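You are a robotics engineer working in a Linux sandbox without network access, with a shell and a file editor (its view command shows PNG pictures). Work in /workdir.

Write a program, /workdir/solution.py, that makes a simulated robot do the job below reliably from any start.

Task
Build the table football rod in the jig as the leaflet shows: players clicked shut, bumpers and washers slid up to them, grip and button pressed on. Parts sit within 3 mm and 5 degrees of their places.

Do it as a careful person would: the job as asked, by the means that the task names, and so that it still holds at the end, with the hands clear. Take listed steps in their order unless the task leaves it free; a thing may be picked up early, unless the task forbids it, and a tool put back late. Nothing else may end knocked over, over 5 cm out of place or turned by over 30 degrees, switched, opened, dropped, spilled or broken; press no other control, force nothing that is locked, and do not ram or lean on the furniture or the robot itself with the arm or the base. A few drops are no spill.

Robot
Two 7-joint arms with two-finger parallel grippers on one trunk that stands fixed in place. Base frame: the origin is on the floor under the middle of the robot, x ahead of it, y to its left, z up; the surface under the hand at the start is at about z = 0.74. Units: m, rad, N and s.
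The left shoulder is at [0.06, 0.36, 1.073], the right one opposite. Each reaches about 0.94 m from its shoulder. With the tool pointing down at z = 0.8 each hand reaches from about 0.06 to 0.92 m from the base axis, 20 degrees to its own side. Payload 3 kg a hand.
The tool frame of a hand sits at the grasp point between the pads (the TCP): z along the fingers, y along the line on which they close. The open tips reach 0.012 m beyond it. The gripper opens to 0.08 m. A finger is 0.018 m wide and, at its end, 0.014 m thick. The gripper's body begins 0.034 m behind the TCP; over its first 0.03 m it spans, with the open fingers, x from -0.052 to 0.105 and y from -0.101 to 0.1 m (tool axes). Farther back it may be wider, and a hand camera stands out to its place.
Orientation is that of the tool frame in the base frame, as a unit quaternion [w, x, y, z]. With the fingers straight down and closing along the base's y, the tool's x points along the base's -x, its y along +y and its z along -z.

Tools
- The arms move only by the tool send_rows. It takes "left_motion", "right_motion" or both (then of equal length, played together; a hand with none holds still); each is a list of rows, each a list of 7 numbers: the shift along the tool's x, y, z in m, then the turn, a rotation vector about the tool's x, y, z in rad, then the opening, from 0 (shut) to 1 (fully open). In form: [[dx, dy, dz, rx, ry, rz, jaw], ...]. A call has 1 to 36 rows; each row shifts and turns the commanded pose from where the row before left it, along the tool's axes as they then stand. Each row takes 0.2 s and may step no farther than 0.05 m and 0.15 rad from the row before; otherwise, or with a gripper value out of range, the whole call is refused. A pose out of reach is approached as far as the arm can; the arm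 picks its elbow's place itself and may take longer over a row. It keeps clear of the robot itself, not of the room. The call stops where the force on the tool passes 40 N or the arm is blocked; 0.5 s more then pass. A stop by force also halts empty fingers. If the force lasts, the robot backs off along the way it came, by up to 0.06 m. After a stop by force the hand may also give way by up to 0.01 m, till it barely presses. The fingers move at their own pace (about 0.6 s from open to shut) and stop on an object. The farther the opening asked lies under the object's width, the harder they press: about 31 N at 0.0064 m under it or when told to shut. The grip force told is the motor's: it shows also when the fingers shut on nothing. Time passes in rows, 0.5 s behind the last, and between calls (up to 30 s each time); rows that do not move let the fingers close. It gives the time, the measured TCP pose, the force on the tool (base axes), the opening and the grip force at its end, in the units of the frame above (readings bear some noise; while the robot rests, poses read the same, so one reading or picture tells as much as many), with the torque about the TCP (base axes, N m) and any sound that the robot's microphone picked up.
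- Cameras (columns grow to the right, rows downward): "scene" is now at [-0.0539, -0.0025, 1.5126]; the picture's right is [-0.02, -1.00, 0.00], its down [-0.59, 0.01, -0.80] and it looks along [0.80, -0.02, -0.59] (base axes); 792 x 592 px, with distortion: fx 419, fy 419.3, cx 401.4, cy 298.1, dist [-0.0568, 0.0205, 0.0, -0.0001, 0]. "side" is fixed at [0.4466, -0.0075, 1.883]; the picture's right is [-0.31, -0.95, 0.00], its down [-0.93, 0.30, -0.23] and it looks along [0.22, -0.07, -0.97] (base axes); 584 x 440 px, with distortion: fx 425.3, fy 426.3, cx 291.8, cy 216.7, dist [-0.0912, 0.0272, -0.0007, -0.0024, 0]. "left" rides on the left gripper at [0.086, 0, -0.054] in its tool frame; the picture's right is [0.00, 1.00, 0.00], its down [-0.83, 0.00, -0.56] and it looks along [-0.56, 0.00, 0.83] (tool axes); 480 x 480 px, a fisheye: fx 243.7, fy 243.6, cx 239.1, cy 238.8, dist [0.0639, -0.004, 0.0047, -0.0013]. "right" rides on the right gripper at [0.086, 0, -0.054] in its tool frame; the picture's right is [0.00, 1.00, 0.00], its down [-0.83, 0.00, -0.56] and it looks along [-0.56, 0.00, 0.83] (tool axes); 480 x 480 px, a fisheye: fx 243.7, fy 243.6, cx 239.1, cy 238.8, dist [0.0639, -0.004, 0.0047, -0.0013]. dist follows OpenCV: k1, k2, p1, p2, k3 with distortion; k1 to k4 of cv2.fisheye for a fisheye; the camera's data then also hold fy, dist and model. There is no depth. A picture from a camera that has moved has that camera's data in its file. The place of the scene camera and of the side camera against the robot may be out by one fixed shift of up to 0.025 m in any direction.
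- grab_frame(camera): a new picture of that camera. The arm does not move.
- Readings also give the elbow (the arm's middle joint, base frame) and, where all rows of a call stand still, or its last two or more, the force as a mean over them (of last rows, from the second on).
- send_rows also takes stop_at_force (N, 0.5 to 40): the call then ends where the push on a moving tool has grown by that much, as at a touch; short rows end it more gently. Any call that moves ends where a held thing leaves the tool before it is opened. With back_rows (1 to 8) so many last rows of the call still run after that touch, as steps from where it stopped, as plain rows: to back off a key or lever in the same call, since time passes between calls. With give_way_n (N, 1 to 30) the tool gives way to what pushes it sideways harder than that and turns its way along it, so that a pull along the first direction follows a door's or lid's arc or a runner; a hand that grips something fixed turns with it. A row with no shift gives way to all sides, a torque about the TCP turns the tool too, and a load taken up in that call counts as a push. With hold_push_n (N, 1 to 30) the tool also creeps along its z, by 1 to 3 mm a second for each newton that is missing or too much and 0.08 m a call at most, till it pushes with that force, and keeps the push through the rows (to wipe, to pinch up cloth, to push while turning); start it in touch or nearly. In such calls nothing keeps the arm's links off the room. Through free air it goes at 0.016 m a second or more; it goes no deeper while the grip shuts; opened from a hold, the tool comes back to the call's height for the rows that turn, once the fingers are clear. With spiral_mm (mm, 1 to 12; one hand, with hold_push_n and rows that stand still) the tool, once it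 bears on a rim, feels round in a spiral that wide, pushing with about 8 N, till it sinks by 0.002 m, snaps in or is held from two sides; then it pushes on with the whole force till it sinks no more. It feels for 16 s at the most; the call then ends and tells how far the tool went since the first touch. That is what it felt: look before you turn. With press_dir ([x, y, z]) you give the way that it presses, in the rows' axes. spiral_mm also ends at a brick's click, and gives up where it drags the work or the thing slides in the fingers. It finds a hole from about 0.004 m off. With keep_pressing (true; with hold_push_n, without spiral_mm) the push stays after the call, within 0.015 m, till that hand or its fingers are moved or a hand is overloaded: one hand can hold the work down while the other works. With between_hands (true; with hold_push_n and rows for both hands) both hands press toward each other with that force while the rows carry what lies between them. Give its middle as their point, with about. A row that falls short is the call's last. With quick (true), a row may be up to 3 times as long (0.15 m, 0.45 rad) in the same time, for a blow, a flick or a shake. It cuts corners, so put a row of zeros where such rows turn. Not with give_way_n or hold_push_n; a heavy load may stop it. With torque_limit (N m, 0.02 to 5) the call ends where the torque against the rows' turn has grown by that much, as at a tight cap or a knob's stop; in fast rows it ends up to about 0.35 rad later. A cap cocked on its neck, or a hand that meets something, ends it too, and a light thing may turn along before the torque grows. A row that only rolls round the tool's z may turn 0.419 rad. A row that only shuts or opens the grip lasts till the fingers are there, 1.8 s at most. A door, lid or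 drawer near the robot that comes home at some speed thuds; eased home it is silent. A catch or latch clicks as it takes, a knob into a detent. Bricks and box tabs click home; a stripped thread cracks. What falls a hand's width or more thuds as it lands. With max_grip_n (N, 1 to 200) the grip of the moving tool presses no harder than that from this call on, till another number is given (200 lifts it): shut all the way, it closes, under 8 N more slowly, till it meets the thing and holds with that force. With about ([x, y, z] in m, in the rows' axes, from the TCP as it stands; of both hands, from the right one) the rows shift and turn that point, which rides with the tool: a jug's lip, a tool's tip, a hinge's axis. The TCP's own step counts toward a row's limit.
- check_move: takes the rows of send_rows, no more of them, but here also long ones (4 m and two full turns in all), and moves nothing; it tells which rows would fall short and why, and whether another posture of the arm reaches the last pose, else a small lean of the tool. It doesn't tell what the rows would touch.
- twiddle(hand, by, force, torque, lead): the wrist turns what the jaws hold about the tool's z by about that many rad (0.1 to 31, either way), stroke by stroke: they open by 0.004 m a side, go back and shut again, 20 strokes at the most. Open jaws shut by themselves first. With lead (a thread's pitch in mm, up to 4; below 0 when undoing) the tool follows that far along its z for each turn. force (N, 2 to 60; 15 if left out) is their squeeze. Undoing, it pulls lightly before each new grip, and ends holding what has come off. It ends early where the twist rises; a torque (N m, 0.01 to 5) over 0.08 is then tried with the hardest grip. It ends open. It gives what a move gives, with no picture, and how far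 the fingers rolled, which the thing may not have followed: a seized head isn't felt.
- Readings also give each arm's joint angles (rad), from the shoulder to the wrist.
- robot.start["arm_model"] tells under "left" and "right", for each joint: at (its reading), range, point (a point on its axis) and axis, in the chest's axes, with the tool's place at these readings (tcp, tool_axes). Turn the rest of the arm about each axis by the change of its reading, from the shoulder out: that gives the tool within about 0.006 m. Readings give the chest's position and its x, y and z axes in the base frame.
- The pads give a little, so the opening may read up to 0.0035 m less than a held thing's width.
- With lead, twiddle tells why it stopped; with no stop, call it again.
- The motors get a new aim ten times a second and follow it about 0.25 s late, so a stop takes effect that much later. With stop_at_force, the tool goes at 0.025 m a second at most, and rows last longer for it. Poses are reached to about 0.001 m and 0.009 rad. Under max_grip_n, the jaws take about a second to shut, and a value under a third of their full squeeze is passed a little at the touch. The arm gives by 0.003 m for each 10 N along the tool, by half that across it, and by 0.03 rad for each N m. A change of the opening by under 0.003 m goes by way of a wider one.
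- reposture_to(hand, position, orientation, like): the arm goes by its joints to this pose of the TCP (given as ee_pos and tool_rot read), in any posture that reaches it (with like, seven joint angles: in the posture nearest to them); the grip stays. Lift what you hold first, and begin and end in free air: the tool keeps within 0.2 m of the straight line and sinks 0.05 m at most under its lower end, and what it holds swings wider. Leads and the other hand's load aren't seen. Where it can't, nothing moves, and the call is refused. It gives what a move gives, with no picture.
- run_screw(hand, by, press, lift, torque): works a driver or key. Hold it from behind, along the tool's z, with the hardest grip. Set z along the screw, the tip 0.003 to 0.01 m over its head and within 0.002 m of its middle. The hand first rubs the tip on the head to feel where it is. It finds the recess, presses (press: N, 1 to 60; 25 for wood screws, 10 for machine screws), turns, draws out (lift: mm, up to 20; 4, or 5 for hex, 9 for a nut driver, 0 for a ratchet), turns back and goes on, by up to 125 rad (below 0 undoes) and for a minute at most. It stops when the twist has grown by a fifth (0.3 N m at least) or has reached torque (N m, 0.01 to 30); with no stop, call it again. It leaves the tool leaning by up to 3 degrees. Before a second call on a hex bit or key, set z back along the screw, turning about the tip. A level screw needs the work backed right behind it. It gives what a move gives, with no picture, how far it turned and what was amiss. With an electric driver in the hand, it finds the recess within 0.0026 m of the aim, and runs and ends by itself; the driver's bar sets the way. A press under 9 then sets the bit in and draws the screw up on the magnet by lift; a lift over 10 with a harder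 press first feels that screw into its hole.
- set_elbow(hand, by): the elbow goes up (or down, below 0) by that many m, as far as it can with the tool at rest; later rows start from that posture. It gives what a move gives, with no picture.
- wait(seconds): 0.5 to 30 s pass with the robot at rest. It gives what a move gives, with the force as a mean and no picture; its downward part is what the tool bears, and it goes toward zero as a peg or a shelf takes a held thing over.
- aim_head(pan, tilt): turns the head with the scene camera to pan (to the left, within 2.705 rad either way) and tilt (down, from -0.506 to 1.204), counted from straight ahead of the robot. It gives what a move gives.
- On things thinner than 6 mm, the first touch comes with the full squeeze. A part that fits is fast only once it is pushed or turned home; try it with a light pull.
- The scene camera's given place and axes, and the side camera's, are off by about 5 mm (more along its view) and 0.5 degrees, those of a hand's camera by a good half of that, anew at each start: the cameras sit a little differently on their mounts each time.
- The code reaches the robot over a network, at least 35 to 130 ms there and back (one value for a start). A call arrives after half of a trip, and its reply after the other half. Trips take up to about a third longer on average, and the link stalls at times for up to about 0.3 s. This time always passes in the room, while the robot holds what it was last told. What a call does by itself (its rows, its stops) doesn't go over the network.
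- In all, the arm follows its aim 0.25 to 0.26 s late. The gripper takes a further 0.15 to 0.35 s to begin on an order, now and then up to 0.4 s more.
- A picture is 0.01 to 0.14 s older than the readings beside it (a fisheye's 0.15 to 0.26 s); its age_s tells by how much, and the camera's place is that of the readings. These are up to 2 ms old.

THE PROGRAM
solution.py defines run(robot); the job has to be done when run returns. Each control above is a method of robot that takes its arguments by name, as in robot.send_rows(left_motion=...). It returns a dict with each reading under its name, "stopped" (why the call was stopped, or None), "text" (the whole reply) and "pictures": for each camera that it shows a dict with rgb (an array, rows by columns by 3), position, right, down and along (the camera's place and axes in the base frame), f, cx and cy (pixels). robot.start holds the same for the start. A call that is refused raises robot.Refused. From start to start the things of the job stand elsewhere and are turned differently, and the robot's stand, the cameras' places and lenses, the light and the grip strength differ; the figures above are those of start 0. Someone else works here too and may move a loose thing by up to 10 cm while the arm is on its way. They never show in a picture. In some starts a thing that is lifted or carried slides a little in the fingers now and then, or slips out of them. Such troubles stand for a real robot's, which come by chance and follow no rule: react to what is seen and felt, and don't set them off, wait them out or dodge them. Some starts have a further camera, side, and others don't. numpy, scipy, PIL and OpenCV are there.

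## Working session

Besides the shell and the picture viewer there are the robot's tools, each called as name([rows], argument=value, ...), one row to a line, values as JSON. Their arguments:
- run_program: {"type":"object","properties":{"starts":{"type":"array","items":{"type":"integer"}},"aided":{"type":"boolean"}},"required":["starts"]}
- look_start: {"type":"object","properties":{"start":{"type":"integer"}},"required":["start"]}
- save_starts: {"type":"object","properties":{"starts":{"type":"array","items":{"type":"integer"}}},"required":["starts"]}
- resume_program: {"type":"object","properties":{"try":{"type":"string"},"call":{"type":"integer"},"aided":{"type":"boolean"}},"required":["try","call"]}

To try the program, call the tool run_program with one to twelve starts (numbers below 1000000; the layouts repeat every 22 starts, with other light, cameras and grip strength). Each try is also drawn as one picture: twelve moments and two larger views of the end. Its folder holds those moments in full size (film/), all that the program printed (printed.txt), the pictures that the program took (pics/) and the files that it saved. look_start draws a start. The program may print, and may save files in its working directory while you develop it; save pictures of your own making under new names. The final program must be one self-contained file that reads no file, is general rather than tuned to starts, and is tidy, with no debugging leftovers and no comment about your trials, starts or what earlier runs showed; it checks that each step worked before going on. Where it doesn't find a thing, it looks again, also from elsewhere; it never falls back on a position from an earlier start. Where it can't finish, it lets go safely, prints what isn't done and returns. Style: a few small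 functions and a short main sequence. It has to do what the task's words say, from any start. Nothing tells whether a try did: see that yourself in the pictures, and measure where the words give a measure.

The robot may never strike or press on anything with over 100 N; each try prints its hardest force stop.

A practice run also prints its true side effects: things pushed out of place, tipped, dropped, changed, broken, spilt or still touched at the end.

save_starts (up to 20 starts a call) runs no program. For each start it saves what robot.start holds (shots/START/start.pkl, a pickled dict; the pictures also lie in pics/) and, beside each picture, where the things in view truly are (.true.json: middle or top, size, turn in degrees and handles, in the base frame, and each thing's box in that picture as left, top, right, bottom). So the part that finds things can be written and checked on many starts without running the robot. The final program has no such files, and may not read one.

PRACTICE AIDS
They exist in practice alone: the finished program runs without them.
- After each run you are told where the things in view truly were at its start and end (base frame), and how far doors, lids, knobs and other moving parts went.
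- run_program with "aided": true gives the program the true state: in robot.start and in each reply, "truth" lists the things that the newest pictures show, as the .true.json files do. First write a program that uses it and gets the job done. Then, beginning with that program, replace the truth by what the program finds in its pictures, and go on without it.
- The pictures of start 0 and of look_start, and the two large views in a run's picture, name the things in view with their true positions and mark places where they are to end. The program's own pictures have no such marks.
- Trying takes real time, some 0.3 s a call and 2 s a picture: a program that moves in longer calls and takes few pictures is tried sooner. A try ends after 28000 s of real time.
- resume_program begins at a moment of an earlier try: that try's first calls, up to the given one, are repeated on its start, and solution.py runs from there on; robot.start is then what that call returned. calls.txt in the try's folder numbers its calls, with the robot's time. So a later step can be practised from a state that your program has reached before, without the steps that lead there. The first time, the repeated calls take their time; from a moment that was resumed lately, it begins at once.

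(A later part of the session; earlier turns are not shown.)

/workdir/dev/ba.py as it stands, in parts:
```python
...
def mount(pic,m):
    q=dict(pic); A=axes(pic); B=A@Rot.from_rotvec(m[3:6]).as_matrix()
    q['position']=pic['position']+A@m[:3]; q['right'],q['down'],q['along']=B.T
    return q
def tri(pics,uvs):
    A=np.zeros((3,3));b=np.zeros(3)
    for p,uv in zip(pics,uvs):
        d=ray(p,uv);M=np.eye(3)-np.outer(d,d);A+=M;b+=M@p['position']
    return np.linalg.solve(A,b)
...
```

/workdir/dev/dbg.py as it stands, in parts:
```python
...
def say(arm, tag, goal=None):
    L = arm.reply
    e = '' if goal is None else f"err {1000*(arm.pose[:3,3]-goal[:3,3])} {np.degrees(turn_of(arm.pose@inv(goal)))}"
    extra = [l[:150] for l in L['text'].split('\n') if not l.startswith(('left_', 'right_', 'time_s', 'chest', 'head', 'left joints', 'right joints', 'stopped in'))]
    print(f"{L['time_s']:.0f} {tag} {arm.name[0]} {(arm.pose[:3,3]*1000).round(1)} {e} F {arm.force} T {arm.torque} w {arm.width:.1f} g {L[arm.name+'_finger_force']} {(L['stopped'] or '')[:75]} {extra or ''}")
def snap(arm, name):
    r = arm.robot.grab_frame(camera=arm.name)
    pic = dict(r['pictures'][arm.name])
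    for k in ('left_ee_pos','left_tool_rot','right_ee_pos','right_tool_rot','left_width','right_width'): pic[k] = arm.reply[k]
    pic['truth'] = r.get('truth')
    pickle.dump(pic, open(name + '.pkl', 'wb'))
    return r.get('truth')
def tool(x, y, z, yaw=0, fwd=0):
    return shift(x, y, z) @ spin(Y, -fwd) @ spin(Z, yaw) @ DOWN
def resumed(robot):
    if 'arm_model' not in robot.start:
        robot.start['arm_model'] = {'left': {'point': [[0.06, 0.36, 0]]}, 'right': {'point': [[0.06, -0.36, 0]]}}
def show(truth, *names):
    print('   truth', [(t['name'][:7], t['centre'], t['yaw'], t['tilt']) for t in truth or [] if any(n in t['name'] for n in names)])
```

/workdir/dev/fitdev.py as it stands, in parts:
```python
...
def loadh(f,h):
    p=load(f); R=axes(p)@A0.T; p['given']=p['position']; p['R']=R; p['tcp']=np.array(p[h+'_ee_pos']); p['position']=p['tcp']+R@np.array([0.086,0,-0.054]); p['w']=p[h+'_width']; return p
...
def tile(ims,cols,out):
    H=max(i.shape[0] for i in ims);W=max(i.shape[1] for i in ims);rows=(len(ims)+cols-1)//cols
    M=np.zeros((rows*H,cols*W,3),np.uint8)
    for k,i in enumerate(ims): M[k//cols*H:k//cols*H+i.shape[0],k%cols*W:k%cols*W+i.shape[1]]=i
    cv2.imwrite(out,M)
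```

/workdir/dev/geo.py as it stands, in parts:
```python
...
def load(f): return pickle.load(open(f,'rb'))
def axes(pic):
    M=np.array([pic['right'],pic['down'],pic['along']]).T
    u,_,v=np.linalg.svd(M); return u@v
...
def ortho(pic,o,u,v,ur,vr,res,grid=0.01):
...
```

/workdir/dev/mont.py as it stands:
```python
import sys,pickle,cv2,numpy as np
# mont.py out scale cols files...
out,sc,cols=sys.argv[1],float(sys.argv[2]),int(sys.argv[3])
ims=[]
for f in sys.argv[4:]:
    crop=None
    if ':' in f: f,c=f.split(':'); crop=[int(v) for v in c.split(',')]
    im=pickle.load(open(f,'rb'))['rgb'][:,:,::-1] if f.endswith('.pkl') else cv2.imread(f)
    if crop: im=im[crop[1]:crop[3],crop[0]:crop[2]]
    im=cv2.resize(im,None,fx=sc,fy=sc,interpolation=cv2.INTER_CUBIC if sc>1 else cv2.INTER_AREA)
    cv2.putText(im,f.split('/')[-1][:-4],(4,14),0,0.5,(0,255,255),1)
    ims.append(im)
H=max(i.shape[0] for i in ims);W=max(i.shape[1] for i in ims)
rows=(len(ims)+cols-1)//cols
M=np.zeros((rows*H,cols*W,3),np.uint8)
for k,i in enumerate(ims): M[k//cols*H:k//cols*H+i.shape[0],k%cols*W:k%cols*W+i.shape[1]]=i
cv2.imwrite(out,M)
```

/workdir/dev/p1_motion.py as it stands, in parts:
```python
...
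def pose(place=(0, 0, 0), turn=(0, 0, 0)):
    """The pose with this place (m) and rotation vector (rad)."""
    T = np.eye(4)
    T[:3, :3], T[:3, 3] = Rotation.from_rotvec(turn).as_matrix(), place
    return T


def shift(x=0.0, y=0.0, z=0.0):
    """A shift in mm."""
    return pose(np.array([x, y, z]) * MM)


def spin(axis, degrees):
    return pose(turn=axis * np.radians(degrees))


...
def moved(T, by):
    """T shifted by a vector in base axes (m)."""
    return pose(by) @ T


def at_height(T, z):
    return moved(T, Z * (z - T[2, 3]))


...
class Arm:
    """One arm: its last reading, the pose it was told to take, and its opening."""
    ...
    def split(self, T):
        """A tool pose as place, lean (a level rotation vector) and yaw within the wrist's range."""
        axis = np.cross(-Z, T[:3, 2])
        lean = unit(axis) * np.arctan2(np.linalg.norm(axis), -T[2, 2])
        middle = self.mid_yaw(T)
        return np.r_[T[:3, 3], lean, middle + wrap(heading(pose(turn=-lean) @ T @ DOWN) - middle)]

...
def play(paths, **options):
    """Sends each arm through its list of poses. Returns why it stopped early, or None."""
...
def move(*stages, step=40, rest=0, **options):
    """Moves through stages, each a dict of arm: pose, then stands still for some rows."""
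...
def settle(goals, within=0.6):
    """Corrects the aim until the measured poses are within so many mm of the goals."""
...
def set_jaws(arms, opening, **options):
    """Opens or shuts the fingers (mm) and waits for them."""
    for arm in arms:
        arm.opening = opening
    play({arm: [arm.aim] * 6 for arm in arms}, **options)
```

View /tmp/a.png

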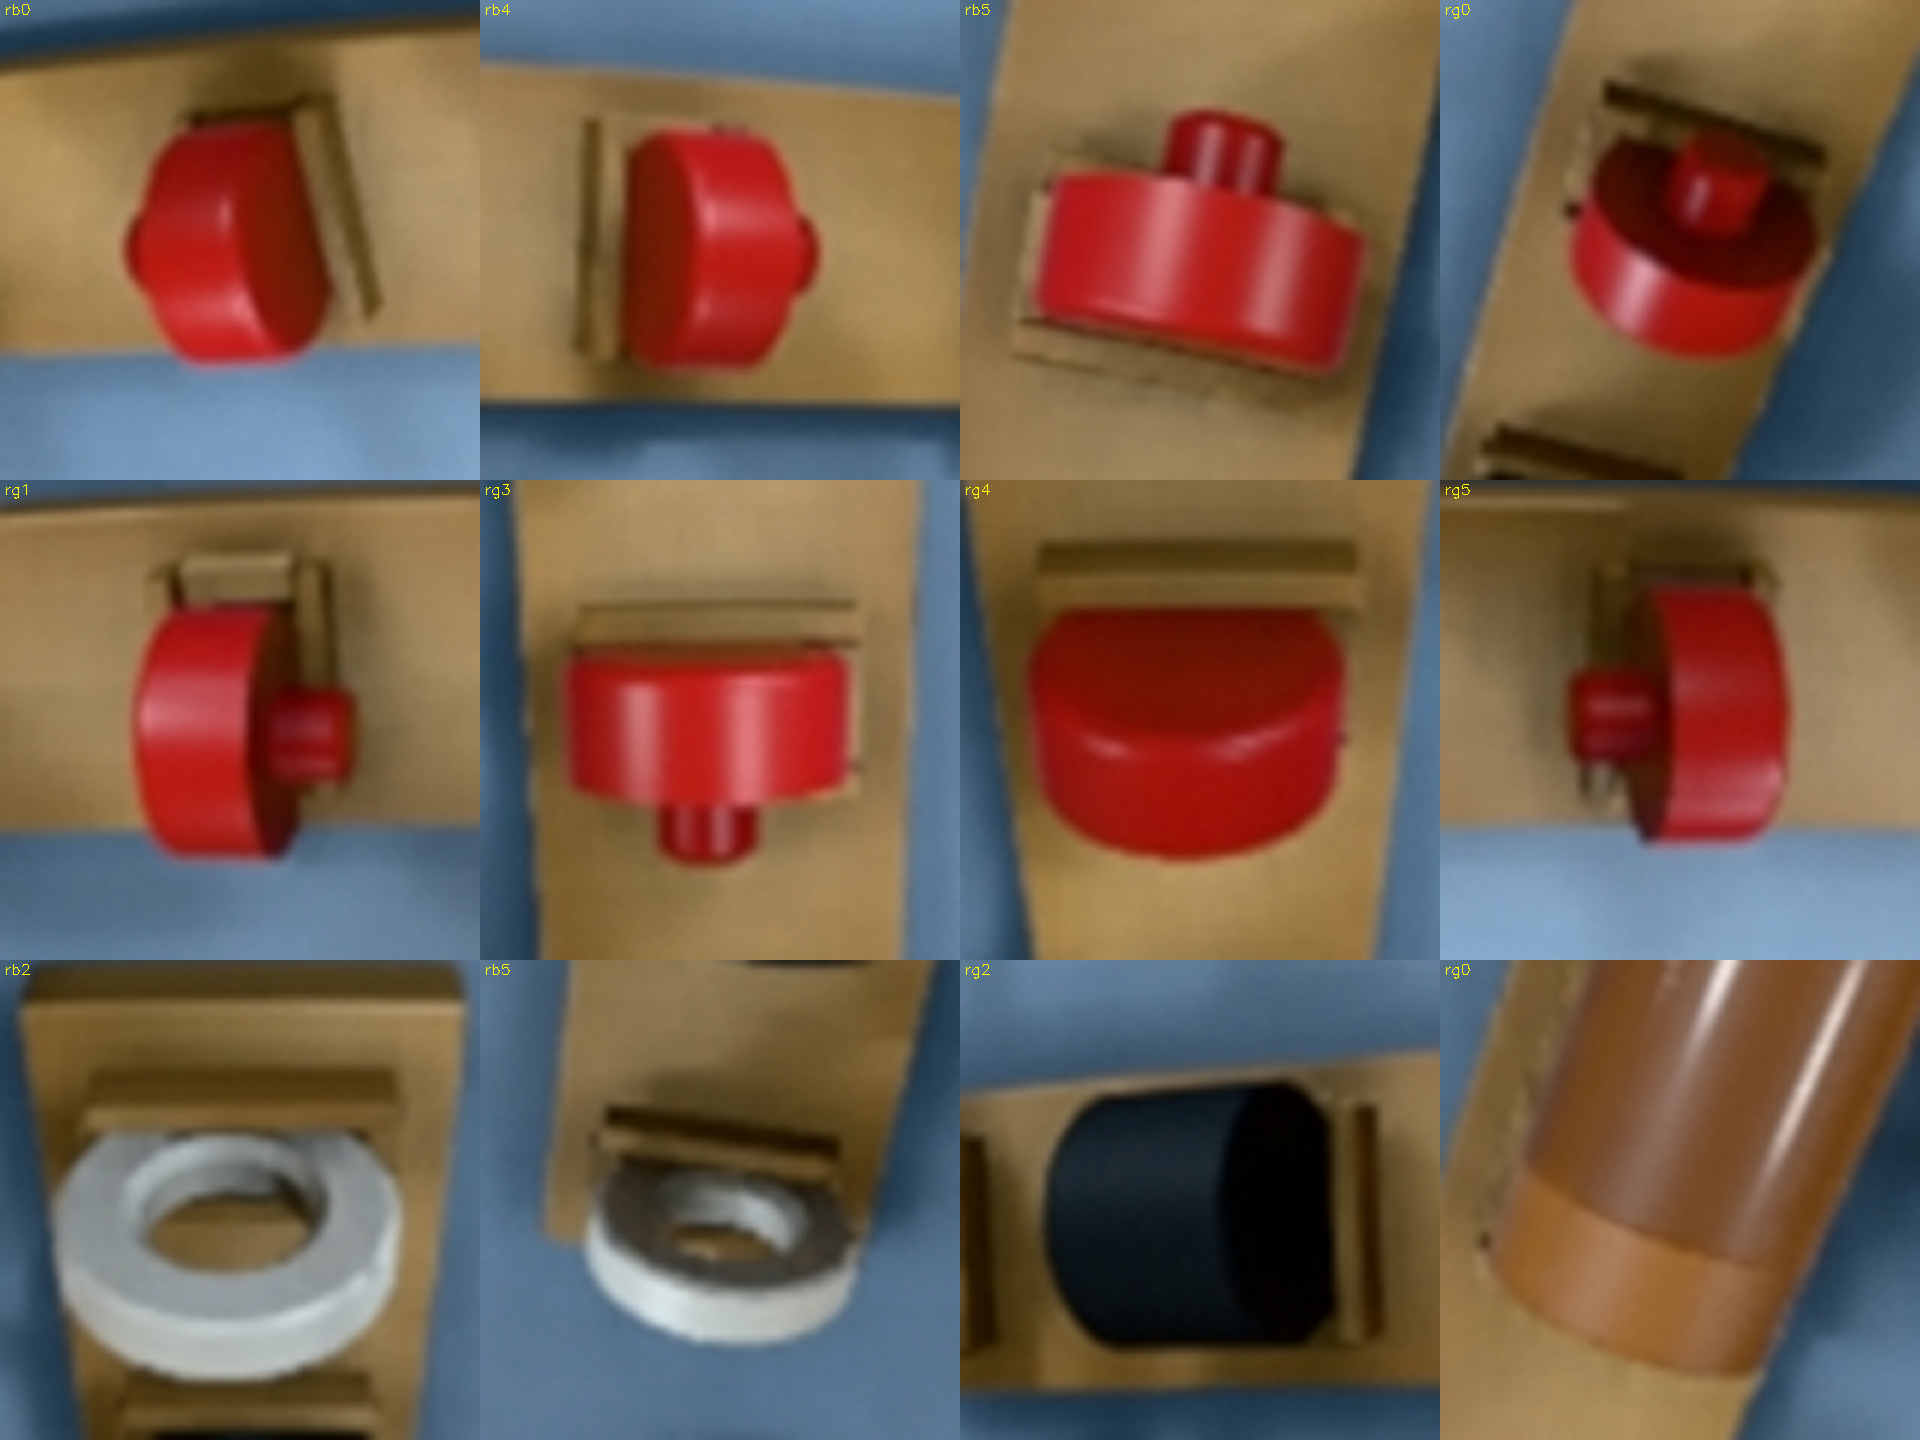

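```bash
cd /workdir/dev; cat > /tmp/t.py <<'E'
import sys; sys.path.insert(0,'/workdir/dev')
from fitdev import *
m=np.load('mount_right.npy')
P={n:mount(loadh(f'../runs/007_start0/{n}.pkl','right'),m) for n in 'rb0 rb2 rb4 rb5 rg0 rg1 rg2 rg3 rg4 rg5'.split()}
crop=dict(rb0=(65,160,0,0),rb4=(330,165,1,0),rb5=(225,5,2,0),rg0=(180,200,3,0),rg1=(145,160,0,1),rg3=(195,110,1,1),rg4=(195,120,2,1),rg5=(245,160,3,1))
def uv(n,x,y):
    c=crop[n]; return np.array([c[0]+(x-480*c[2]+.5)/6-.5,c[1]+(y-480*c[3]+.5)/6-.5])
def T(*o): print((tri([P[n] for n,_,_ in o],[uv(*a) for a in o])*1000).round(1))
# outer lip of the button: top outer corners
T(('rg4',1037,573),('rg3',577,612),('rb0',322,100))
T(('rg4',1360,572),('rg3',858,608),('rb4',600,120))
T(('rg4',1040,545),('rb0',335,100))
T(('rg4',1356,542),('rb4',583,122),('rb0',380,300))
ims=[ortho(P['rg4'],(0,-0.2125,0),(1,0,0),(0,0,1),(0.615,0.665),(0.738,0.78),0.0001,0.005),ortho(P['rb2'],(0,-0.3235,0),(1,0,0),(0,0,1),(0.615,0.665),(0.738,0.78),0.0001,0.005),
 ortho(P['rg3'],(0,0,0.762),(1,0,0),(0,1,0),(0.615,0.665),(-0.222,-0.18),0.0001,0.005),ortho(P['rg2'],(0,0,0.762),(0,1,0),(1,0,0),(-0.222,-0.18),(0.615,0.665),0.0001,0.005)]
tile(ims,4,'/tmp/a.png')
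E
python3 /tmp/t.py
```

```text
[ 654.  -211.   751.6]
[ 626.4 -211.4  753.2]
[ 653.7 -212.4  750.2]
[ 626.3 -210.5  746.9]
```

View /tmp/a.png

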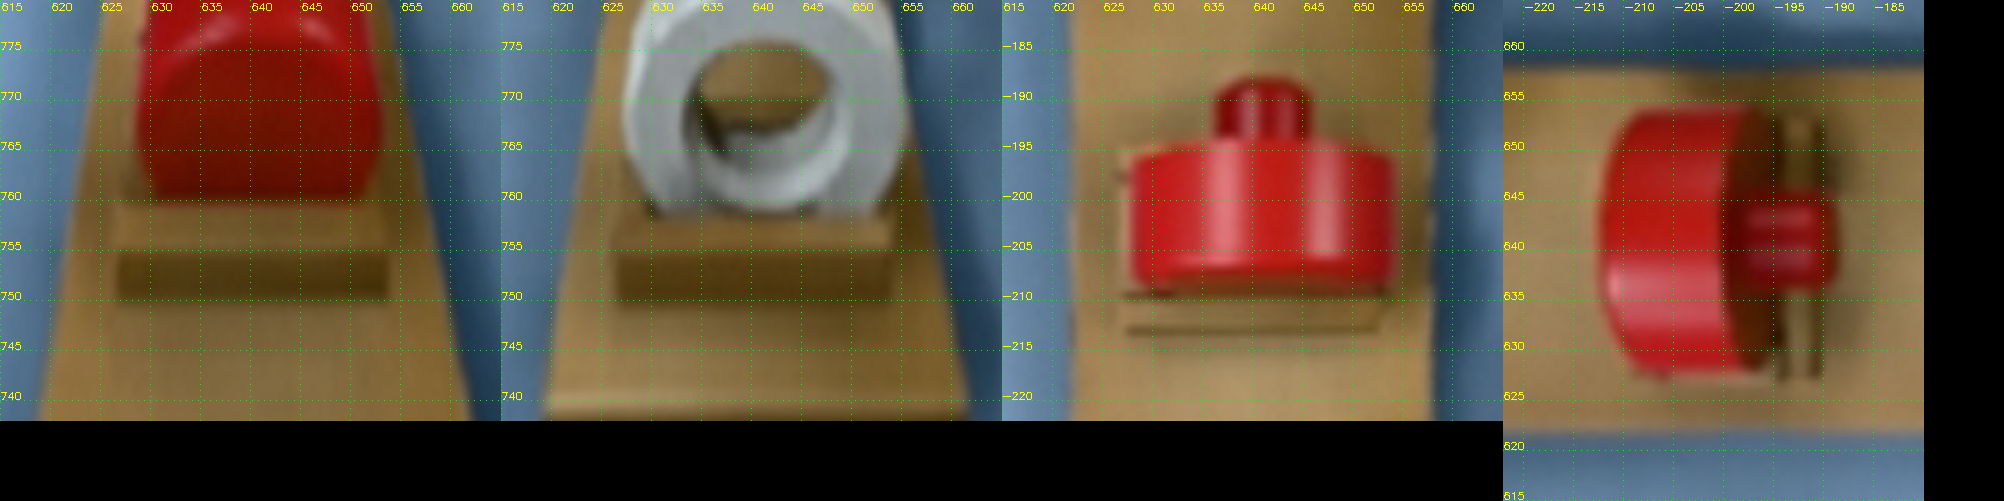

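```bash
cd /workdir/dev
cat > /tmp/t.py <<'E'
import sys; sys.path.insert(0,'/workdir/dev')
from fitdev import *
ims=[]
for n in range(24):
    s=load(f'../shots/{n}/start.pkl')
    o=[]
    for h in 'left','right':
        p=s['pictures'][h]; R=qm(s[h+'_tool_rot']); A=R.T@axes(p)
        o.append(f"{(R.T@(np.array(p['position'])-s[h+'_ee_pos'])*1000).round(1)} {A[:,2].round(3)} f{p['f']:.0f} c{p['cx']:.0f},{p['cy']:.0f} {p['rgb'].shape[:2]} {p['model'][:4]}")
        if h=='right': ims.append(cv2.resize(p['rgb'][:,:,::-1],(320,320),interpolation=cv2.INTER_AREA))
    print(n,*o)
print(s['left_tool_rot'],s['left_ee_pos'],p['right'],p['position'],p.keys(), s.keys())
print(load('../runs/007_start0/rb1.pkl')['right_tool_rot'])
tile(ims,6,'/tmp/a.png')
E
python3 /tmp/t.py
```

```text
0 [ 86.1   1.  -54.5] [-0.563  0.001  0.827] f244 c239,239 (480, 480) fish [ 86.9   0.4 -53.4] [-0.562  0.001  0.827] f244 c239,239 (480, 480) fish
1 [ 86.8  -1.2 -54.5] [-0.562  0.     0.827] f244 c239,239 (480, 480) fish [ 85.4  -0.6 -53.5] [-0.562  0.     0.827] f244 c239,239 (480, 480) fish
2 [ 86.8   0.1 -54.3] [-0.562  0.     0.827] f244 c239,239 (480, 480) fish [ 86.5  -0.9 -53.5] [-0.562  0.     0.827] f244 c239,239 (480, 480) fish
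3 [ 86.   -0.6 -54.3] [-0.56   0.001  0.828] f244 c239,239 (480, 480) fish [ 85.3   0.  -53.7] [-0.56   0.001  0.828] f244 c239,239 (480, 480) fish
4 [ 86.7  -0.5 -54.3] [-0.562  0.001  0.827] f244 c239,239 (480, 480) fish [ 85.6  -0.7 -53.5] [-0.562  0.001  0.827] f244 c239,239 (480, 480) fish
5 [ 85.5   0.6 -54.2] [-0.563  0.001  0.827] f244 c239,239 (480, 480) fish [ 86.4   0.9 -53.4] [-0.563  0.001  0.826] f244 c239,239 (480, 480) fish
6 [ 86.5   0.7 -54.3] [-0.562  0.001  0.827] f244 c239,239 (480, 480) fish [ 87.   -0.1 -53.5] [-0.562  0.001  0.827] f244 c239,239 (480, 480) fish
7 [ 85.4   0.6 -54.2] [-0.563 -0.001  0.826] f244 c239,239 (480, 480) fish [ 86.6   0.7 -53.6] [-0.563 -0.001  0.827] f244 c239,239 (480, 480) fish
8 [ 86.9  -0.1 -54.3] [-0.562  0.001  0.827] f244 c239,239 (480, 480) fish [ 86.1  -0.7 -53.6] [-0.562  0.001  0.827] f244 c239,239 (480, 480) fish
9 [ 86.1   0.6 -54. ] [-0.561 -0.     0.828] f244 c239,239 (480, 480) fish [ 87.1   0.6 -53.6] [-0.561 -0.     0.828] f244 c239,239 (480, 480) fish
10 [ 85.9   1.  -54.6] [-0.562 -0.     0.827] f244 c239,239 (480, 480) fish [ 87.    0.9 -53.5] [-0.562 -0.     0.827] f244 c239,239 (480, 480) fish
11 [ 86.5  -0.7 -54.3] [-0.562  0.001  0.827] f244 c239,239 (480, 480) fish [ 85.6  -0.5 -53.8] [-0.562  0.001  0.827] f244 c239,239 (480, 480) fish
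12 [ 86.5  -1.  -54.2] [-0.563 -0.001  0.826] f244 c239,239 (480, 480) fish [ 85.7  -0.8 -53.5] [-0.563 -0.     0.827] f244 c239,239 (480, 480) fish
13 [ 86.4  -0.9 -54.3] [-0.564  0.002  0.826] f244 c239,239 (480, 480) fish [ 85.5  -0.9 -53.5] [-0.564  0.002  0.826] f244 c239,239 (480, 480) fish
14 [ 85.8  -1.  -54.4] [-0.562  0.     0.827] f244 c239,239 (480, 480) fish [ 85.3  -0.  -53.6] [-0.562 -0.001  0.827] f244 c239,239 (480, 480) fish
15 [ 87.    0.3 -54.3] [-0.562  0.002  0.827] f244 c239,239 (480, 480) fish [ 87.   -1.1 -53.6] [-0.561  0.001  0.828] f244 c239,239 (480, 480) fish
16 [ 86.1  -1.1 -54.4] [-0.561  0.001  0.828] f244 c239,239 (480, 480) fish [ 85.3  -0.1 -53.3] [-0.561  0.001  0.828] f244 c239,239 (480, 480) fish
17 [ 86.4   0.5 -54.3] [-0.562 -0.001  0.827] f244 c239,239 (480, 480) fish [ 86.9   0.1 -53.3] [-0.562 -0.002  0.827] f244 c239,239 (480, 480) fish
18 [ 85.4  -0.2 -54.1] [-0.562  0.     0.827] f244 c239,239 (480, 480) fish [ 85.6   0.9 -53.4] [-0.562  0.001  0.827] f244 c239,239 (480, 480) fish
19 [ 85.4  -0.1 -54.3] [-0.563  0.     0.826] f244 c239,239 (480, 480) fish [ 86.1   1.  -53.9] [-0.563 -0.     0.826] f244 c239,239 (480, 480) fish
20 [ 85.5   0.5 -54. ] [-0.562 -0.     0.827] f244 c239,239 (480, 480) fish [ 86.4   1.1 -53.6] [-0.563  0.     0.827] f244 c239,239 (480, 480) fish
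21 [ 87.   -0.3 -54.1] [-0.563 -0.     0.826] f244 c239,239 (480, 480) fish [ 86.3  -0.8 -53.5] [-0.563 -0.     0.827] f244 c239,239 (480, 480) fish
22 [ 86.5   0.7 -54.3] [-0.562 -0.001  0.827] f244 c239,239 (480, 480) fish [ 87.3  -0.5 -53.4] [-0.562 -0.001  0.827] f244 c239,239 (480, 480) fish
23 [ 87.2   0.4 -54.5] [-0.563  0.     0.827] f244 c239,239 (480, 480) fish [ 86.7  -0.9 -53.3] [-0.563  0.     0.827] f244 c239,239 (480, 480) fish
[0.0, 0.0, 1.0, 0.0] [0.6392, 0.1192, 1.026] [-0.0006  1.     -0.0001] [ 0.4438 -0.2937  1.0827] dict_keys(['position', 'right', 'down', 'along', 'f', 'cx', 'cy', 'fy', 'dist', 'model', 'age_s', 'rgb']) dict_keys(['stopped', 'text', 'time_s', 'left_ee_pos', 'left_tool_rot', 'left_ft_force', 'left_wrist_torque', 'left_width', 'left_finger_force', 'left_joint angles', 'left_elbow', 'right_ee_pos', 'right_tool_rot', 'right_ft_force', 'right_wrist_torque', 'right_width', 'right_finger_force', 'right_joint angles', 'right_elbow', 'chest position', 'chest axes', 'head pan, tilt', 'pictures', 'arm_model'])
[0.001, 0.708, -0.706, 0.002]
```

View /tmp/a.png

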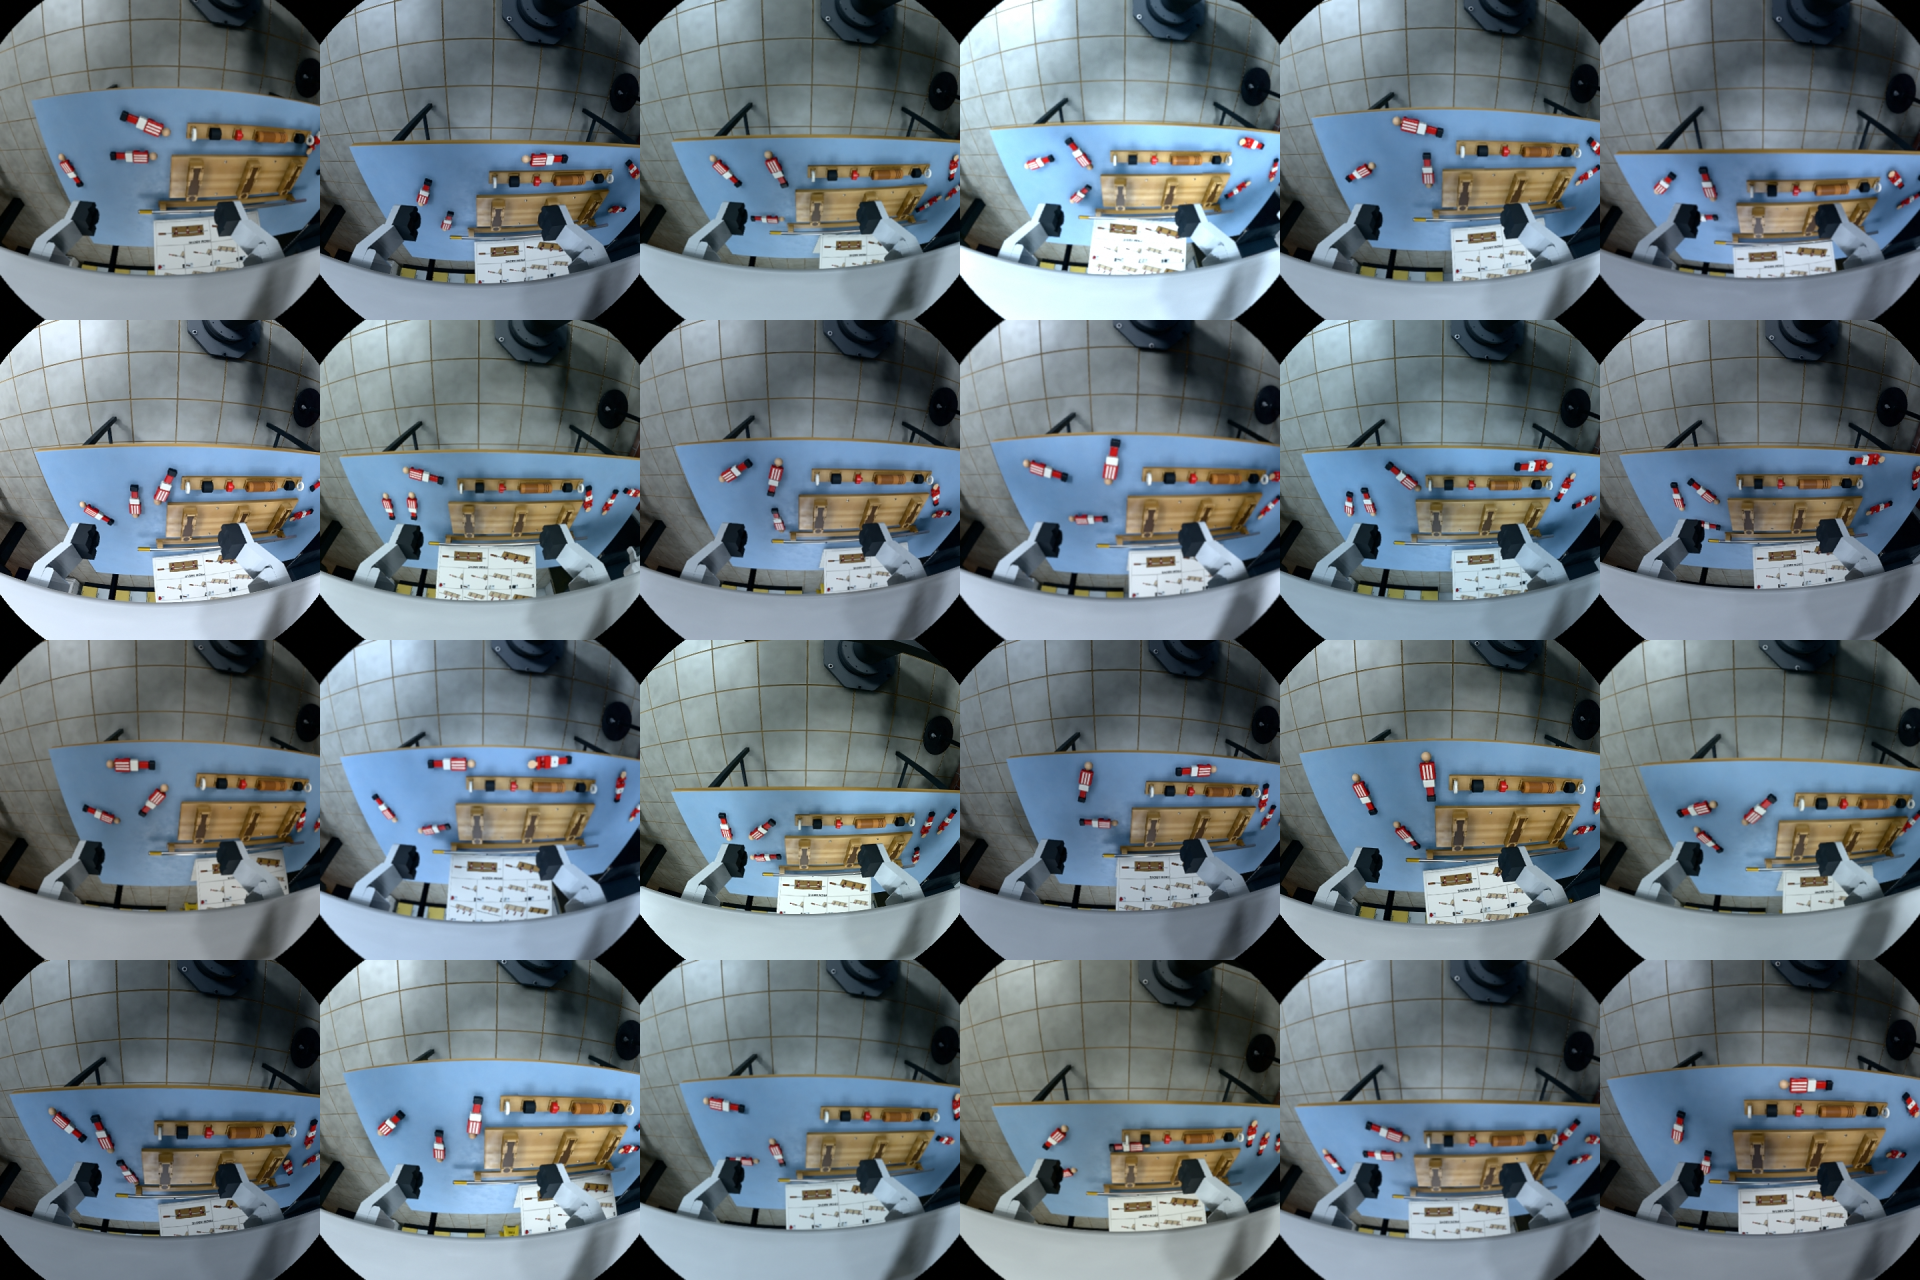

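```bash
cd /workdir/dev; cat > e10.py <<'E'
Y0 = -129.7
def pick(a, G, opening=50):
    a.opening = opening
    move({a: at_height(a.aim, max(0.88, a.aim[2,3]))}, {a: at_height(G, 0.88)}, {a: moved(G, Z*0.025)}, rest=2)
    settle({a: moved(G, Z*0.025)})
    move({a: moved(a.aim, -Z*0.025)}, step=10, rest=1, stop_at_force=8); say(a, 'at', G)
    set_jaws([a], 0); say(a, 'shut', G)
    move({a: at_height(a.aim, 0.79)}, step=10, stop_at_force=10); say(a, 'up')
    move({a: at_height(a.aim, 0.83)}, step=20, rest=3)
def spiral(a, d, name, push=10):
    cut = move({a: moved(a.aim, d * 0.016)}, step=2, stop_at_force=3); say(a, name + ' touch')
    play({a: [a.aim] * 3}, hold_push_n=push, spiral_mm=5, press_dir=(a.aim[:3, :3].T @ d).tolist()); say(a, name + ' spiral'); print(a.reply['stopped'])
def run(robot):
    resumed(robot)
    L, R = Arm(robot, 'left'), Arm(robot, 'right')
    a = R; end = Y0 - 370
    move({R: tool(650, -420, 950, 90)})
    def on(y, g, dx=0, dz=0): return shift(810.2 + dx, y, 793.3 + dz) @ g
    for name, x, y, half, seat, off, dx, dz in ('bumper', 639, 135, 12, 199, 0, 0, 3.5), ('washer', 641.3, 186, 3.5, 214.5, 3, -3, -3):
        g = tool(0, -off, 5, 90)
        pick(a, shift(x, -130 - y, 763.3) @ spin(Y, -4) @ g, 46)
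        pre = on(end - half - 8, g, dx, dz); move({a: at_height(pre, 0.83)}, {a: pre}, rest=2); settle({a: pre}); snap(a, name + '1')
        spiral(a, Y, name, 6)
        G = on(Y0 - seat + 5, g)
        move({a: on(max(a.aim[1, 3] * 1000 + off, end + 10), g)}, {a: G}, step=5, stop_at_force=6); say(a, 'along', G)
        set_jaws([a], 46)
        if name == 'washer':
            show(snap(a, name + '3'), name, 'bumper')
            move({a: moved(a.aim, -Y * 0.016)}, step=10); set_jaws([a], 19); say(a, 'fork')
            move({a: moved(a.aim, Y * 0.016)}, step=2, stop_at_force=4); say(a, 'pushed')
            move({a: moved(a.aim, -Y * 0.006)}, step=5); set_jaws([a], 46)
        move({a: a.aim @ shift(0, 0, -40)}, {a: at_height(a.aim, 0.88)}, rest=2); show(snap(a, name + '4'), 'bumper', 'washer', 'rod')
    g = tool(0, 15, 5, 90)
    pick(a, shift(641, -100, 762.8) @ spin(Y, -2) @ g, 46)
    pre = on(end - 56, g, 2, -2); move({a: at_height(pre, 0.83)}, {a: pre}, rest=2); settle({a: pre}); snap(a, 'g1')
    spiral(a, Y, 'grip', 10)
    move({a: on(end + 4, g)}, step=3, stop_at_force=12); say(a, 'grip on')
    set_jaws([a], 46); ye = a.pose[1, 3] * 1000 - 15 - 48
    move({a: a.aim @ shift(0, 0, -40)}, {a: at_height(a.aim, 0.88)}, rest=2); show(snap(a, 'g4'), 'grip', 'rod')
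    move({a: tool(810, ye, 840, 90)}, rest=3); snap(a, 'g5')
    move({a: tool(830, ye + 30, 850, 30)}, rest=3); snap(a, 'g6')
    g = tool(0, -3, 5.5, 90)
    pick(a, shift(641, -203.2, 761.3) @ g, 42)
    pre = on(ye - 22, g); move({a: at_height(pre, 0.83)}, {a: pre}, rest=2); settle({a: pre}); snap(a, 'c1')
    spiral(a, Y, 'button', 10); show(snap(a, 'c2'), 'button', 'grip', 'rod')
    set_jaws([a], 46)
    move({a: moved(a.aim, -Y * 0.02)}, step=10); set_jaws([a], 0); show(snap(a, 'c3'), 'button', 'grip', 'rod')
    move({a: moved(a.aim, Y * 0.02)}, step=2, stop_at_force=15); say(a, 'pushed')
    move({a: moved(a.aim, -Y * 0.01)}, step=5); set_jaws([a], 46)
    move({a: a.aim @ shift(0, 0, -40)}, rest=2); show(snap(a, 'c4'), 'button', 'grip', 'rod')
    move({a: tool(830, ye + 10, 850, 30)}, rest=3); snap(a, 'c5')
    move({a: tool(790, ye, 850, 170)}, rest=3); snap(a, 'c6')
E
cat p1_motion.py dbg.py e10.py > ../solution.py
```

```text
(no output)
```

resume_program(try="009_start0", call=165, aided=true)

```text
start 0: the program ran to its end; ended at 454 s after 91 calls; force stops 0; side effects: none; picture: runs/013_start0/film.png
truly, at the start (base frame, m): steel rod middle [0.905, -0.13, 0.777], turned 90.0 degrees; pegged player shell middle [0.641, 0.116, 0.749], turned -115.0 degrees; pegged player shell middle [0.776, 0.279, 0.749], turned 8.0 degrees; pegged player shell middle [0.672, 0.287, 0.749], turned 170.0 degrees; rubber bumper middle [0.639, 0.005, 0.763], turned 0.0 degrees; nylon washer middle [0.641, 0.056, 0.763], turned -180.0 degrees; rubber bumper middle [0.639, -0.265, 0.763], turned 0.0 degrees; nylon washer middle [0.642, -0.316, 0.763], turned -180.0 degrees; striped player shell middle [0.714, -0.464, 0.746],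 turned -2.0 degrees; striped player shell middle [0.624, -0.427, 0.746], turned -24.0 degrees; striped player shell middle [0.766, -0.668, 0.746], turned 107.0 degrees; wooden grip middle [0.641, -0.1, 0.762], turned 180.0 degrees; end button middle [0.641, -0.199, 0.761], turned 134.0 degrees
truly, at the end (base frame, m): steel rod middle [0.81, -0.163, 0.793], turned 7.0 degrees; pegged player shell middle [0.787, 0.041, 0.789], turned -89.0 degrees; pegged player shell middle [0.787, -0.129, 0.789], turned -89.0 degrees; pegged player shell middle [0.787, -0.299, 0.789], turned -89.0 degrees; rubber bumper middle [0.639, 0.005, 0.763], turned 0.0 degrees; nylon washer middle [0.641, 0.056, 0.763], turned -180.0 degrees; rubber bumper middle [0.81, -0.328, 0.792], turned 0.0 degrees; nylon washer middle [0.81, -0.344, 0.792], turned -180.0 degrees; striped player shell middle [0.787, -0.299, 0.8], turned -89.0 degrees; striped player shell middle [0.787, -0.129, 0.8], turned -89.0 degrees; striped player shell middle [0.601, -0.473, 0.747], turned 0.0 degrees; wooden grip middle [0.81, -0.501, 0.793], turned 180.0 degrees; end button middle [0.81, -0.551, 0.793], turned 180.0 degrees; floor fan vanes middle [0.45, 0.764, 0.99], turned to 0.0 degrees (shut 0.0, open 180.0); leaflet middle [1.084, -0.203, 0.873], turned -86.0 degrees
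truly, parts that move: floor fan vanes turns from 0 (shut) to 180 (open) degrees: 0 at the start, 0 to 0 on the way, 0 at the end
l changed by as much as  ['stops so far: 2, the hardest at 40 N']
398 grip spiral r [ 811.2 -486.1  796.8]  F [ 0.1 -1.5 -0.9] T [ 0.   -0.02  0.04] w 27.4 g 31.1 stopped in row 3 (right hand): it sank and bears again, or is held from two ['the right tool went since the first touch: [-0.0007, 0.001, 0.0002]', 'heard: snap', 'stops so far: 2, the hardest at 40 N']
stopped in row 3 (right hand): it sank and bears again, or is held from two sides; the commanded pose is now the measured one
399 grip on r [ 809.9 -486.2  797.6]  F [ 0.6 -8.5 -2.5] T [-0.08  0.01  0.06] w 27.4 g 31.0  ['stops so far: 2, the hardest at 40 N']
   truth [('steel r', [0.81, -0.163, 0.793], 142.0, 90), ('wooden ', [0.81, -0.501, 0.793], 180.0, 90)]
416 at r [ 640.5 -206.1  766.7] err [-0.5  0.1 -0.1] [-0.08  0.08 -0.08] F [ 0.7  0.  -0.2] T [-0.01  0.01 -0.01] w 41.3 g 0.0  ['stops so far: 2, the hardest at 40 N']
418 shut r [ 640.3 -205.9  766.8] err [-0.7  0.3  0. ] [-0.08  0.08  0.  ] F [0.5 1.3 0.1] T [ 0.    0.02 -0.02] w 25.2 g 31.1  ['stops so far: 2, the hardest at 40 N']
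420 up r [ 639.9 -206.7  790.1]  F [ 0.4 -0.2 -1. ] T [0.01 0.   0.03] w 25.2 g 30.7  ['stops so far: 2, the hardest at 40 N']
430 button touch r [ 810.1 -563.7  797.9]  F [-0.4 -0.2 -1.1] T [0.   0.03 0.04] w 25.2 g 31.1 stopped in row 8 (right hand): the force on the tool changed by as much as  ['stops so far: 2, the hardest at 40 N']
432 button spiral r [ 811.1 -558.   797.9]  F [-0.3 -1.4 -1.6] T [-0.14 -0.03  0.06] w 25.5 g 30.8 stopped in row 3 (right hand): it sank and bears again, or is held from two ['the right tool went since the first touch: [0.0004, 0.0008, -0.0006]', 'heard: snap', 'stops so far: 2, the hardest at 40 N']
stopped in row 3 (right hand): it sank and bears again, or is held from two sides; the commanded pose is now the measured one
   truth [('steel r', [0.81, -0.162, 0.793], -178.0, 90), ('wooden ', [0.811, -0.501, 0.793], -180.0, 90), ('end but', [0.811, -0.551, 0.793], 174.0, 91)]
   truth [('steel r', [0.81, -0.163, 0.793], 106.0, 90), ('wooden ', [0.811, -0.501, 0.793], -180.0, 90), ('end but', [0.811, -0.551, 0.793], 180.0, 90)]
441 pushed r [ 810.6 -569.6  798.3]  F [ 0.5 -2.4  0. ] T [0.   0.02 0.02] w 0.0 g 23.9 stopped in row 11 (right hand): the force on the tool changed by as much as ['stops so far: 2, the hardest at 40 N']
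   truth [('steel r', [0.81, -0.163, 0.793], 7.0, 90), ('wooden ', [0.81, -0.501, 0.793], 180.0, 90), ('end but', [0.81, -0.551, 0.793], 180.0, 90)]
```

```bash
cd /workdir/dev; cut -c1-330 ../runs/013_start0/printed.txt | sed "s/'stops so far[^']*'//" | head -32; tail -75 ../runs/013_start0/calls.txt | cut -c1-200 | head -20; R=../runs/013_start0; python3 mont.py /tmp/a.png 1 4 $R/{bumper1,washer1,washer3,washer4,g1,g4,g5,g6,c1,c4,c5,c6}.pkl
```

```text
293 at r [ 638.3 -265.3  768.6] err [-0.35 -0.3   0.31] [ 0.15 -0.22  0.25] F [-0.9 -0.6  0.5] T [ 0.   -0.04 -0.04] w 46.0 g 0.0  []
295 shut r [ 638.3 -265.3  768.8] err [-0.35 -0.3   0.51] [ 0.15 -0.22  0.25] F [0. 0. 0.] T [ 0.03  0.01 -0.01] w 28.7 g 31.7  []
297 up r [ 638.2 -265.5  790.6]  F [-0.1 -0.6 -0.4] T [-0.01 -0.02  0.  ] w 28.7 g 31.3  []
305 bumper touch r [ 810.4 -509.4  801.4]  F [-0.1 -0.8 -1. ] T [-0.04 -0.01  0.02] w 28.7 g 30.6 stopped in row 9 (right hand): the force on the tool changed by as much as  []
316 bumper spiral r [ 810.9 -434.9  798.6]  F [-0.3 -0.8 -0.9] T [0.   0.03 0.01] w 28.7 g 31.5  ['the right tool went since the first touch: [0.0007, 0.0743, -0.0031]', ]
None
322 along r [ 809.9 -328.8  798.4] err [-0.3 -5.1  0.1] [-0.24 -0.08  0.16] F [ 0.2 -1.8 -0.1] T [ 0.    0.   -0.01] w 28.7 g 31.2 stopped in row 24 (right hand): the force on the tool changed by as much as []
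   truth [('steel r', [0.81, -0.163, 0.793], 0.0, 90), ('rubber ', [0.639, 0.005, 0.763], 0.0, 90), ('nylon w', [0.641, 0.056, 0.763], -180.0, 90), ('rubber ', [0.809, -0.329, 0.792], 0.0, 90), ('nylon w', [0.642, -0.316, 0.763], -180.0, 90)]
333 at r [ 641.  -319.4  768.2] err [ 0.05 -0.4  -0.09] [-0.17  0.11  0.24] F [-0.3 -0.1  0.5] T [ 0.02 -0.04  0.01] w 45.8 g 0.1  []
336 shut r [ 641.  -319.5  768.3] err [ 0.05 -0.5   0.01] [-0.17 -0.05  0.24] F [ 0.3 -0.2 -0.8] T [ 0.02 -0.01 -0.01] w 28.6 g 30.8  []
337 up r [ 640.3 -319.6  789.3]  F [ 0.4 -0.3 -0.2] T [-0.01 -0.02  0.  ] w 28.6 g 30.9  []
347 washer touch r [ 808.  -503.2  796. ]  F [-0.5 -0.5  1.5] T [-0.03 -0.01  0.  ] w 28.6 g 30.8 stopped in row 9 (right hand): the force on the tool changed by as much as  []
356 washer spiral r [ 808.4 -423.4  797.7]  F [0.3 0.6 0.4] T [-0.03  0.    0.01] w 28.6 g 30.7  ['the right tool went since the first touch: [0.0009, 0.0796, 0.0015]', ]
None
360 along r [ 810.1 -349.   797.4] err [-0.1 -6.8 -0.9] [-0.16 -0.    0.32] F [ 1.1 -1.1 -0.9] T [ 0.   -0.03 -0.03] w 28.6 g 29.8 stopped in row 18 (right hand): the force on the tool changed by as much as []
   truth [('rubber ', [0.639, 0.005, 0.763], 0.0, 90), ('nylon w', [0.641, 0.056, 0.763], -180.0, 90), ('rubber ', [0.81, -0.328, 0.792], -14.0, 89), ('nylon w', [0.81, -0.346, 0.792], 180.0, 90)]
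365 fork r [ 809.8 -364.1  797.7]  F [-0.9  0.1  0.5] T [ 0.01 -0.01 -0.03] w 19.2 g 0.1  []
367 pushed r [ 809.8 -356.   797.6]  F [-0.5 -0.3 -0.2] T [ 0.01  0.01 -0.02] w 19.3 g 0.2 stopped in row 8 (right hand): the force on the tool changed by as much as  []
   truth [('steel r', [0.81, -0.163, 0.793], 163.0, 90), ('rubber ', [0.639, 0.005, 0.763], 0.0, 90), ('nylon w', [0.641, 0.056, 0.763], -180.0, 90), ('rubber ', [0.81, -0.328, 0.792], -17.0, 89), ('nylon w', [0.81, -0.343, 0.792], -176.0, 89)]
380 at r [640.5 -85.1 767.1] err [-0.33 -0.1  -0.7 ] [-0.24 -0.03 -0.17] F [0.8 0.  0.1] T [ 0.   -0.02  0.04] w 46.1 g 0.1  []
382 shut r [640.5 -85.1 767. ] err [-0.33 -0.1  -0.8 ] [-0.24 -0.03 -0.17] F [-0.8 -1.   0. ] T [0.03 0.01 0.01] w 27.5 g 31.3  []
384 up r [640.2 -85.  790.5]  F [ 0.2  0.5 -0.6] T [-0.01  0.02 -0.05] w 27.5 g 31.5  []
394 grip touch r [ 812.1 -526.5  796.4]  F [-1.1  0.9 -0.3] T [ 0.02  0.05 -0.02] w 27.4 g 31.1 stopped in row 9 (right hand): the force on the tool changed by as much as  []
398 grip spiral r [ 811.2 -486.1  796.8]  F [ 0.1 -1.5 -0.9] T [ 0.   -0.02  0.04] w 27.4 g 31.1 stopped in row 3 (right hand): it sank and bears again, or is held from two ['the right tool went since the first touch: [-0.0007, 0.001, 0.0002]', 'heard: snap', ]
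stopped in row 3 (right hand): it sank and bears again, or is held from two sides; the commanded pose is now the measured one
399 grip on r [ 809.9 -486.2  797.6]  F [ 0.6 -8.5 -2.5] T [-0.08  0.01  0.06] w 27.4 g 31.0  []
   truth [('steel r', [0.81, -0.163, 0.793], 142.0, 90), ('wooden ', [0.81, -0.501, 0.793], 180.0, 90)]
416 at r [ 640.5 -206.1  766.7] err [-0.5  0.1 -0.1] [-0.08  0.08 -0.08] F [ 0.7  0.  -0.2] T [-0.01  0.01 -0.01] w 41.3 g 0.0  []
418 shut r [ 640.3 -205.9  766.8] err [-0.7  0.3  0. ] [-0.08  0.08  0.  ] F [0.5 1.3 0.1] T [ 0.    0.02 -0.02] w 25.2 g 31.1  []
420 up r [ 639.9 -206.7  790.1]  F [ 0.4 -0.2 -1. ] T [0.01 0.   0.03] w 25.2 g 30.7  []
430 button touch r [ 810.1 -563.7  797.9]  F [-0.4 -0.2 -1.1] T [0.   0.03 0.04] w 25.2 g 31.1 stopped in row 8 (right hand): the force on the tool changed by as much as  []
432 button spiral r [ 811.1 -558.   797.9]  F [-0.3 -1.4 -1.6] T [-0.14 -0.03  0.06] w 25.5 g 30.8 stopped in row 3 (right hand): it sank and bears again, or is held from two ['the right tool went since the first touch: [0.0004, 0.0008, -0.0006]', 'heard: snap', ]
182 325.9 s grab_frame
183 328.7 s send_rows
184 329.7 s send_rows
185 330.7 s send_rows
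186 331.7 s send_rows
187 333.4 s send_rows
188 335.7 s send_rows
189 337.1 s send_rows
190 338.7 s send_rows
191 341.3 s send_rows
192 342.3 s send_rows
193 343.3 s send_rows
194 344.3 s send_rows
195 344.4 s grab_frame
196 346.8 s send_rows
197 355.6 s send_rows
198 360.0 s send_rows
199 362.0 s send_rows
200 362.0 s grab_frame
201 363.0 s send_rows
```

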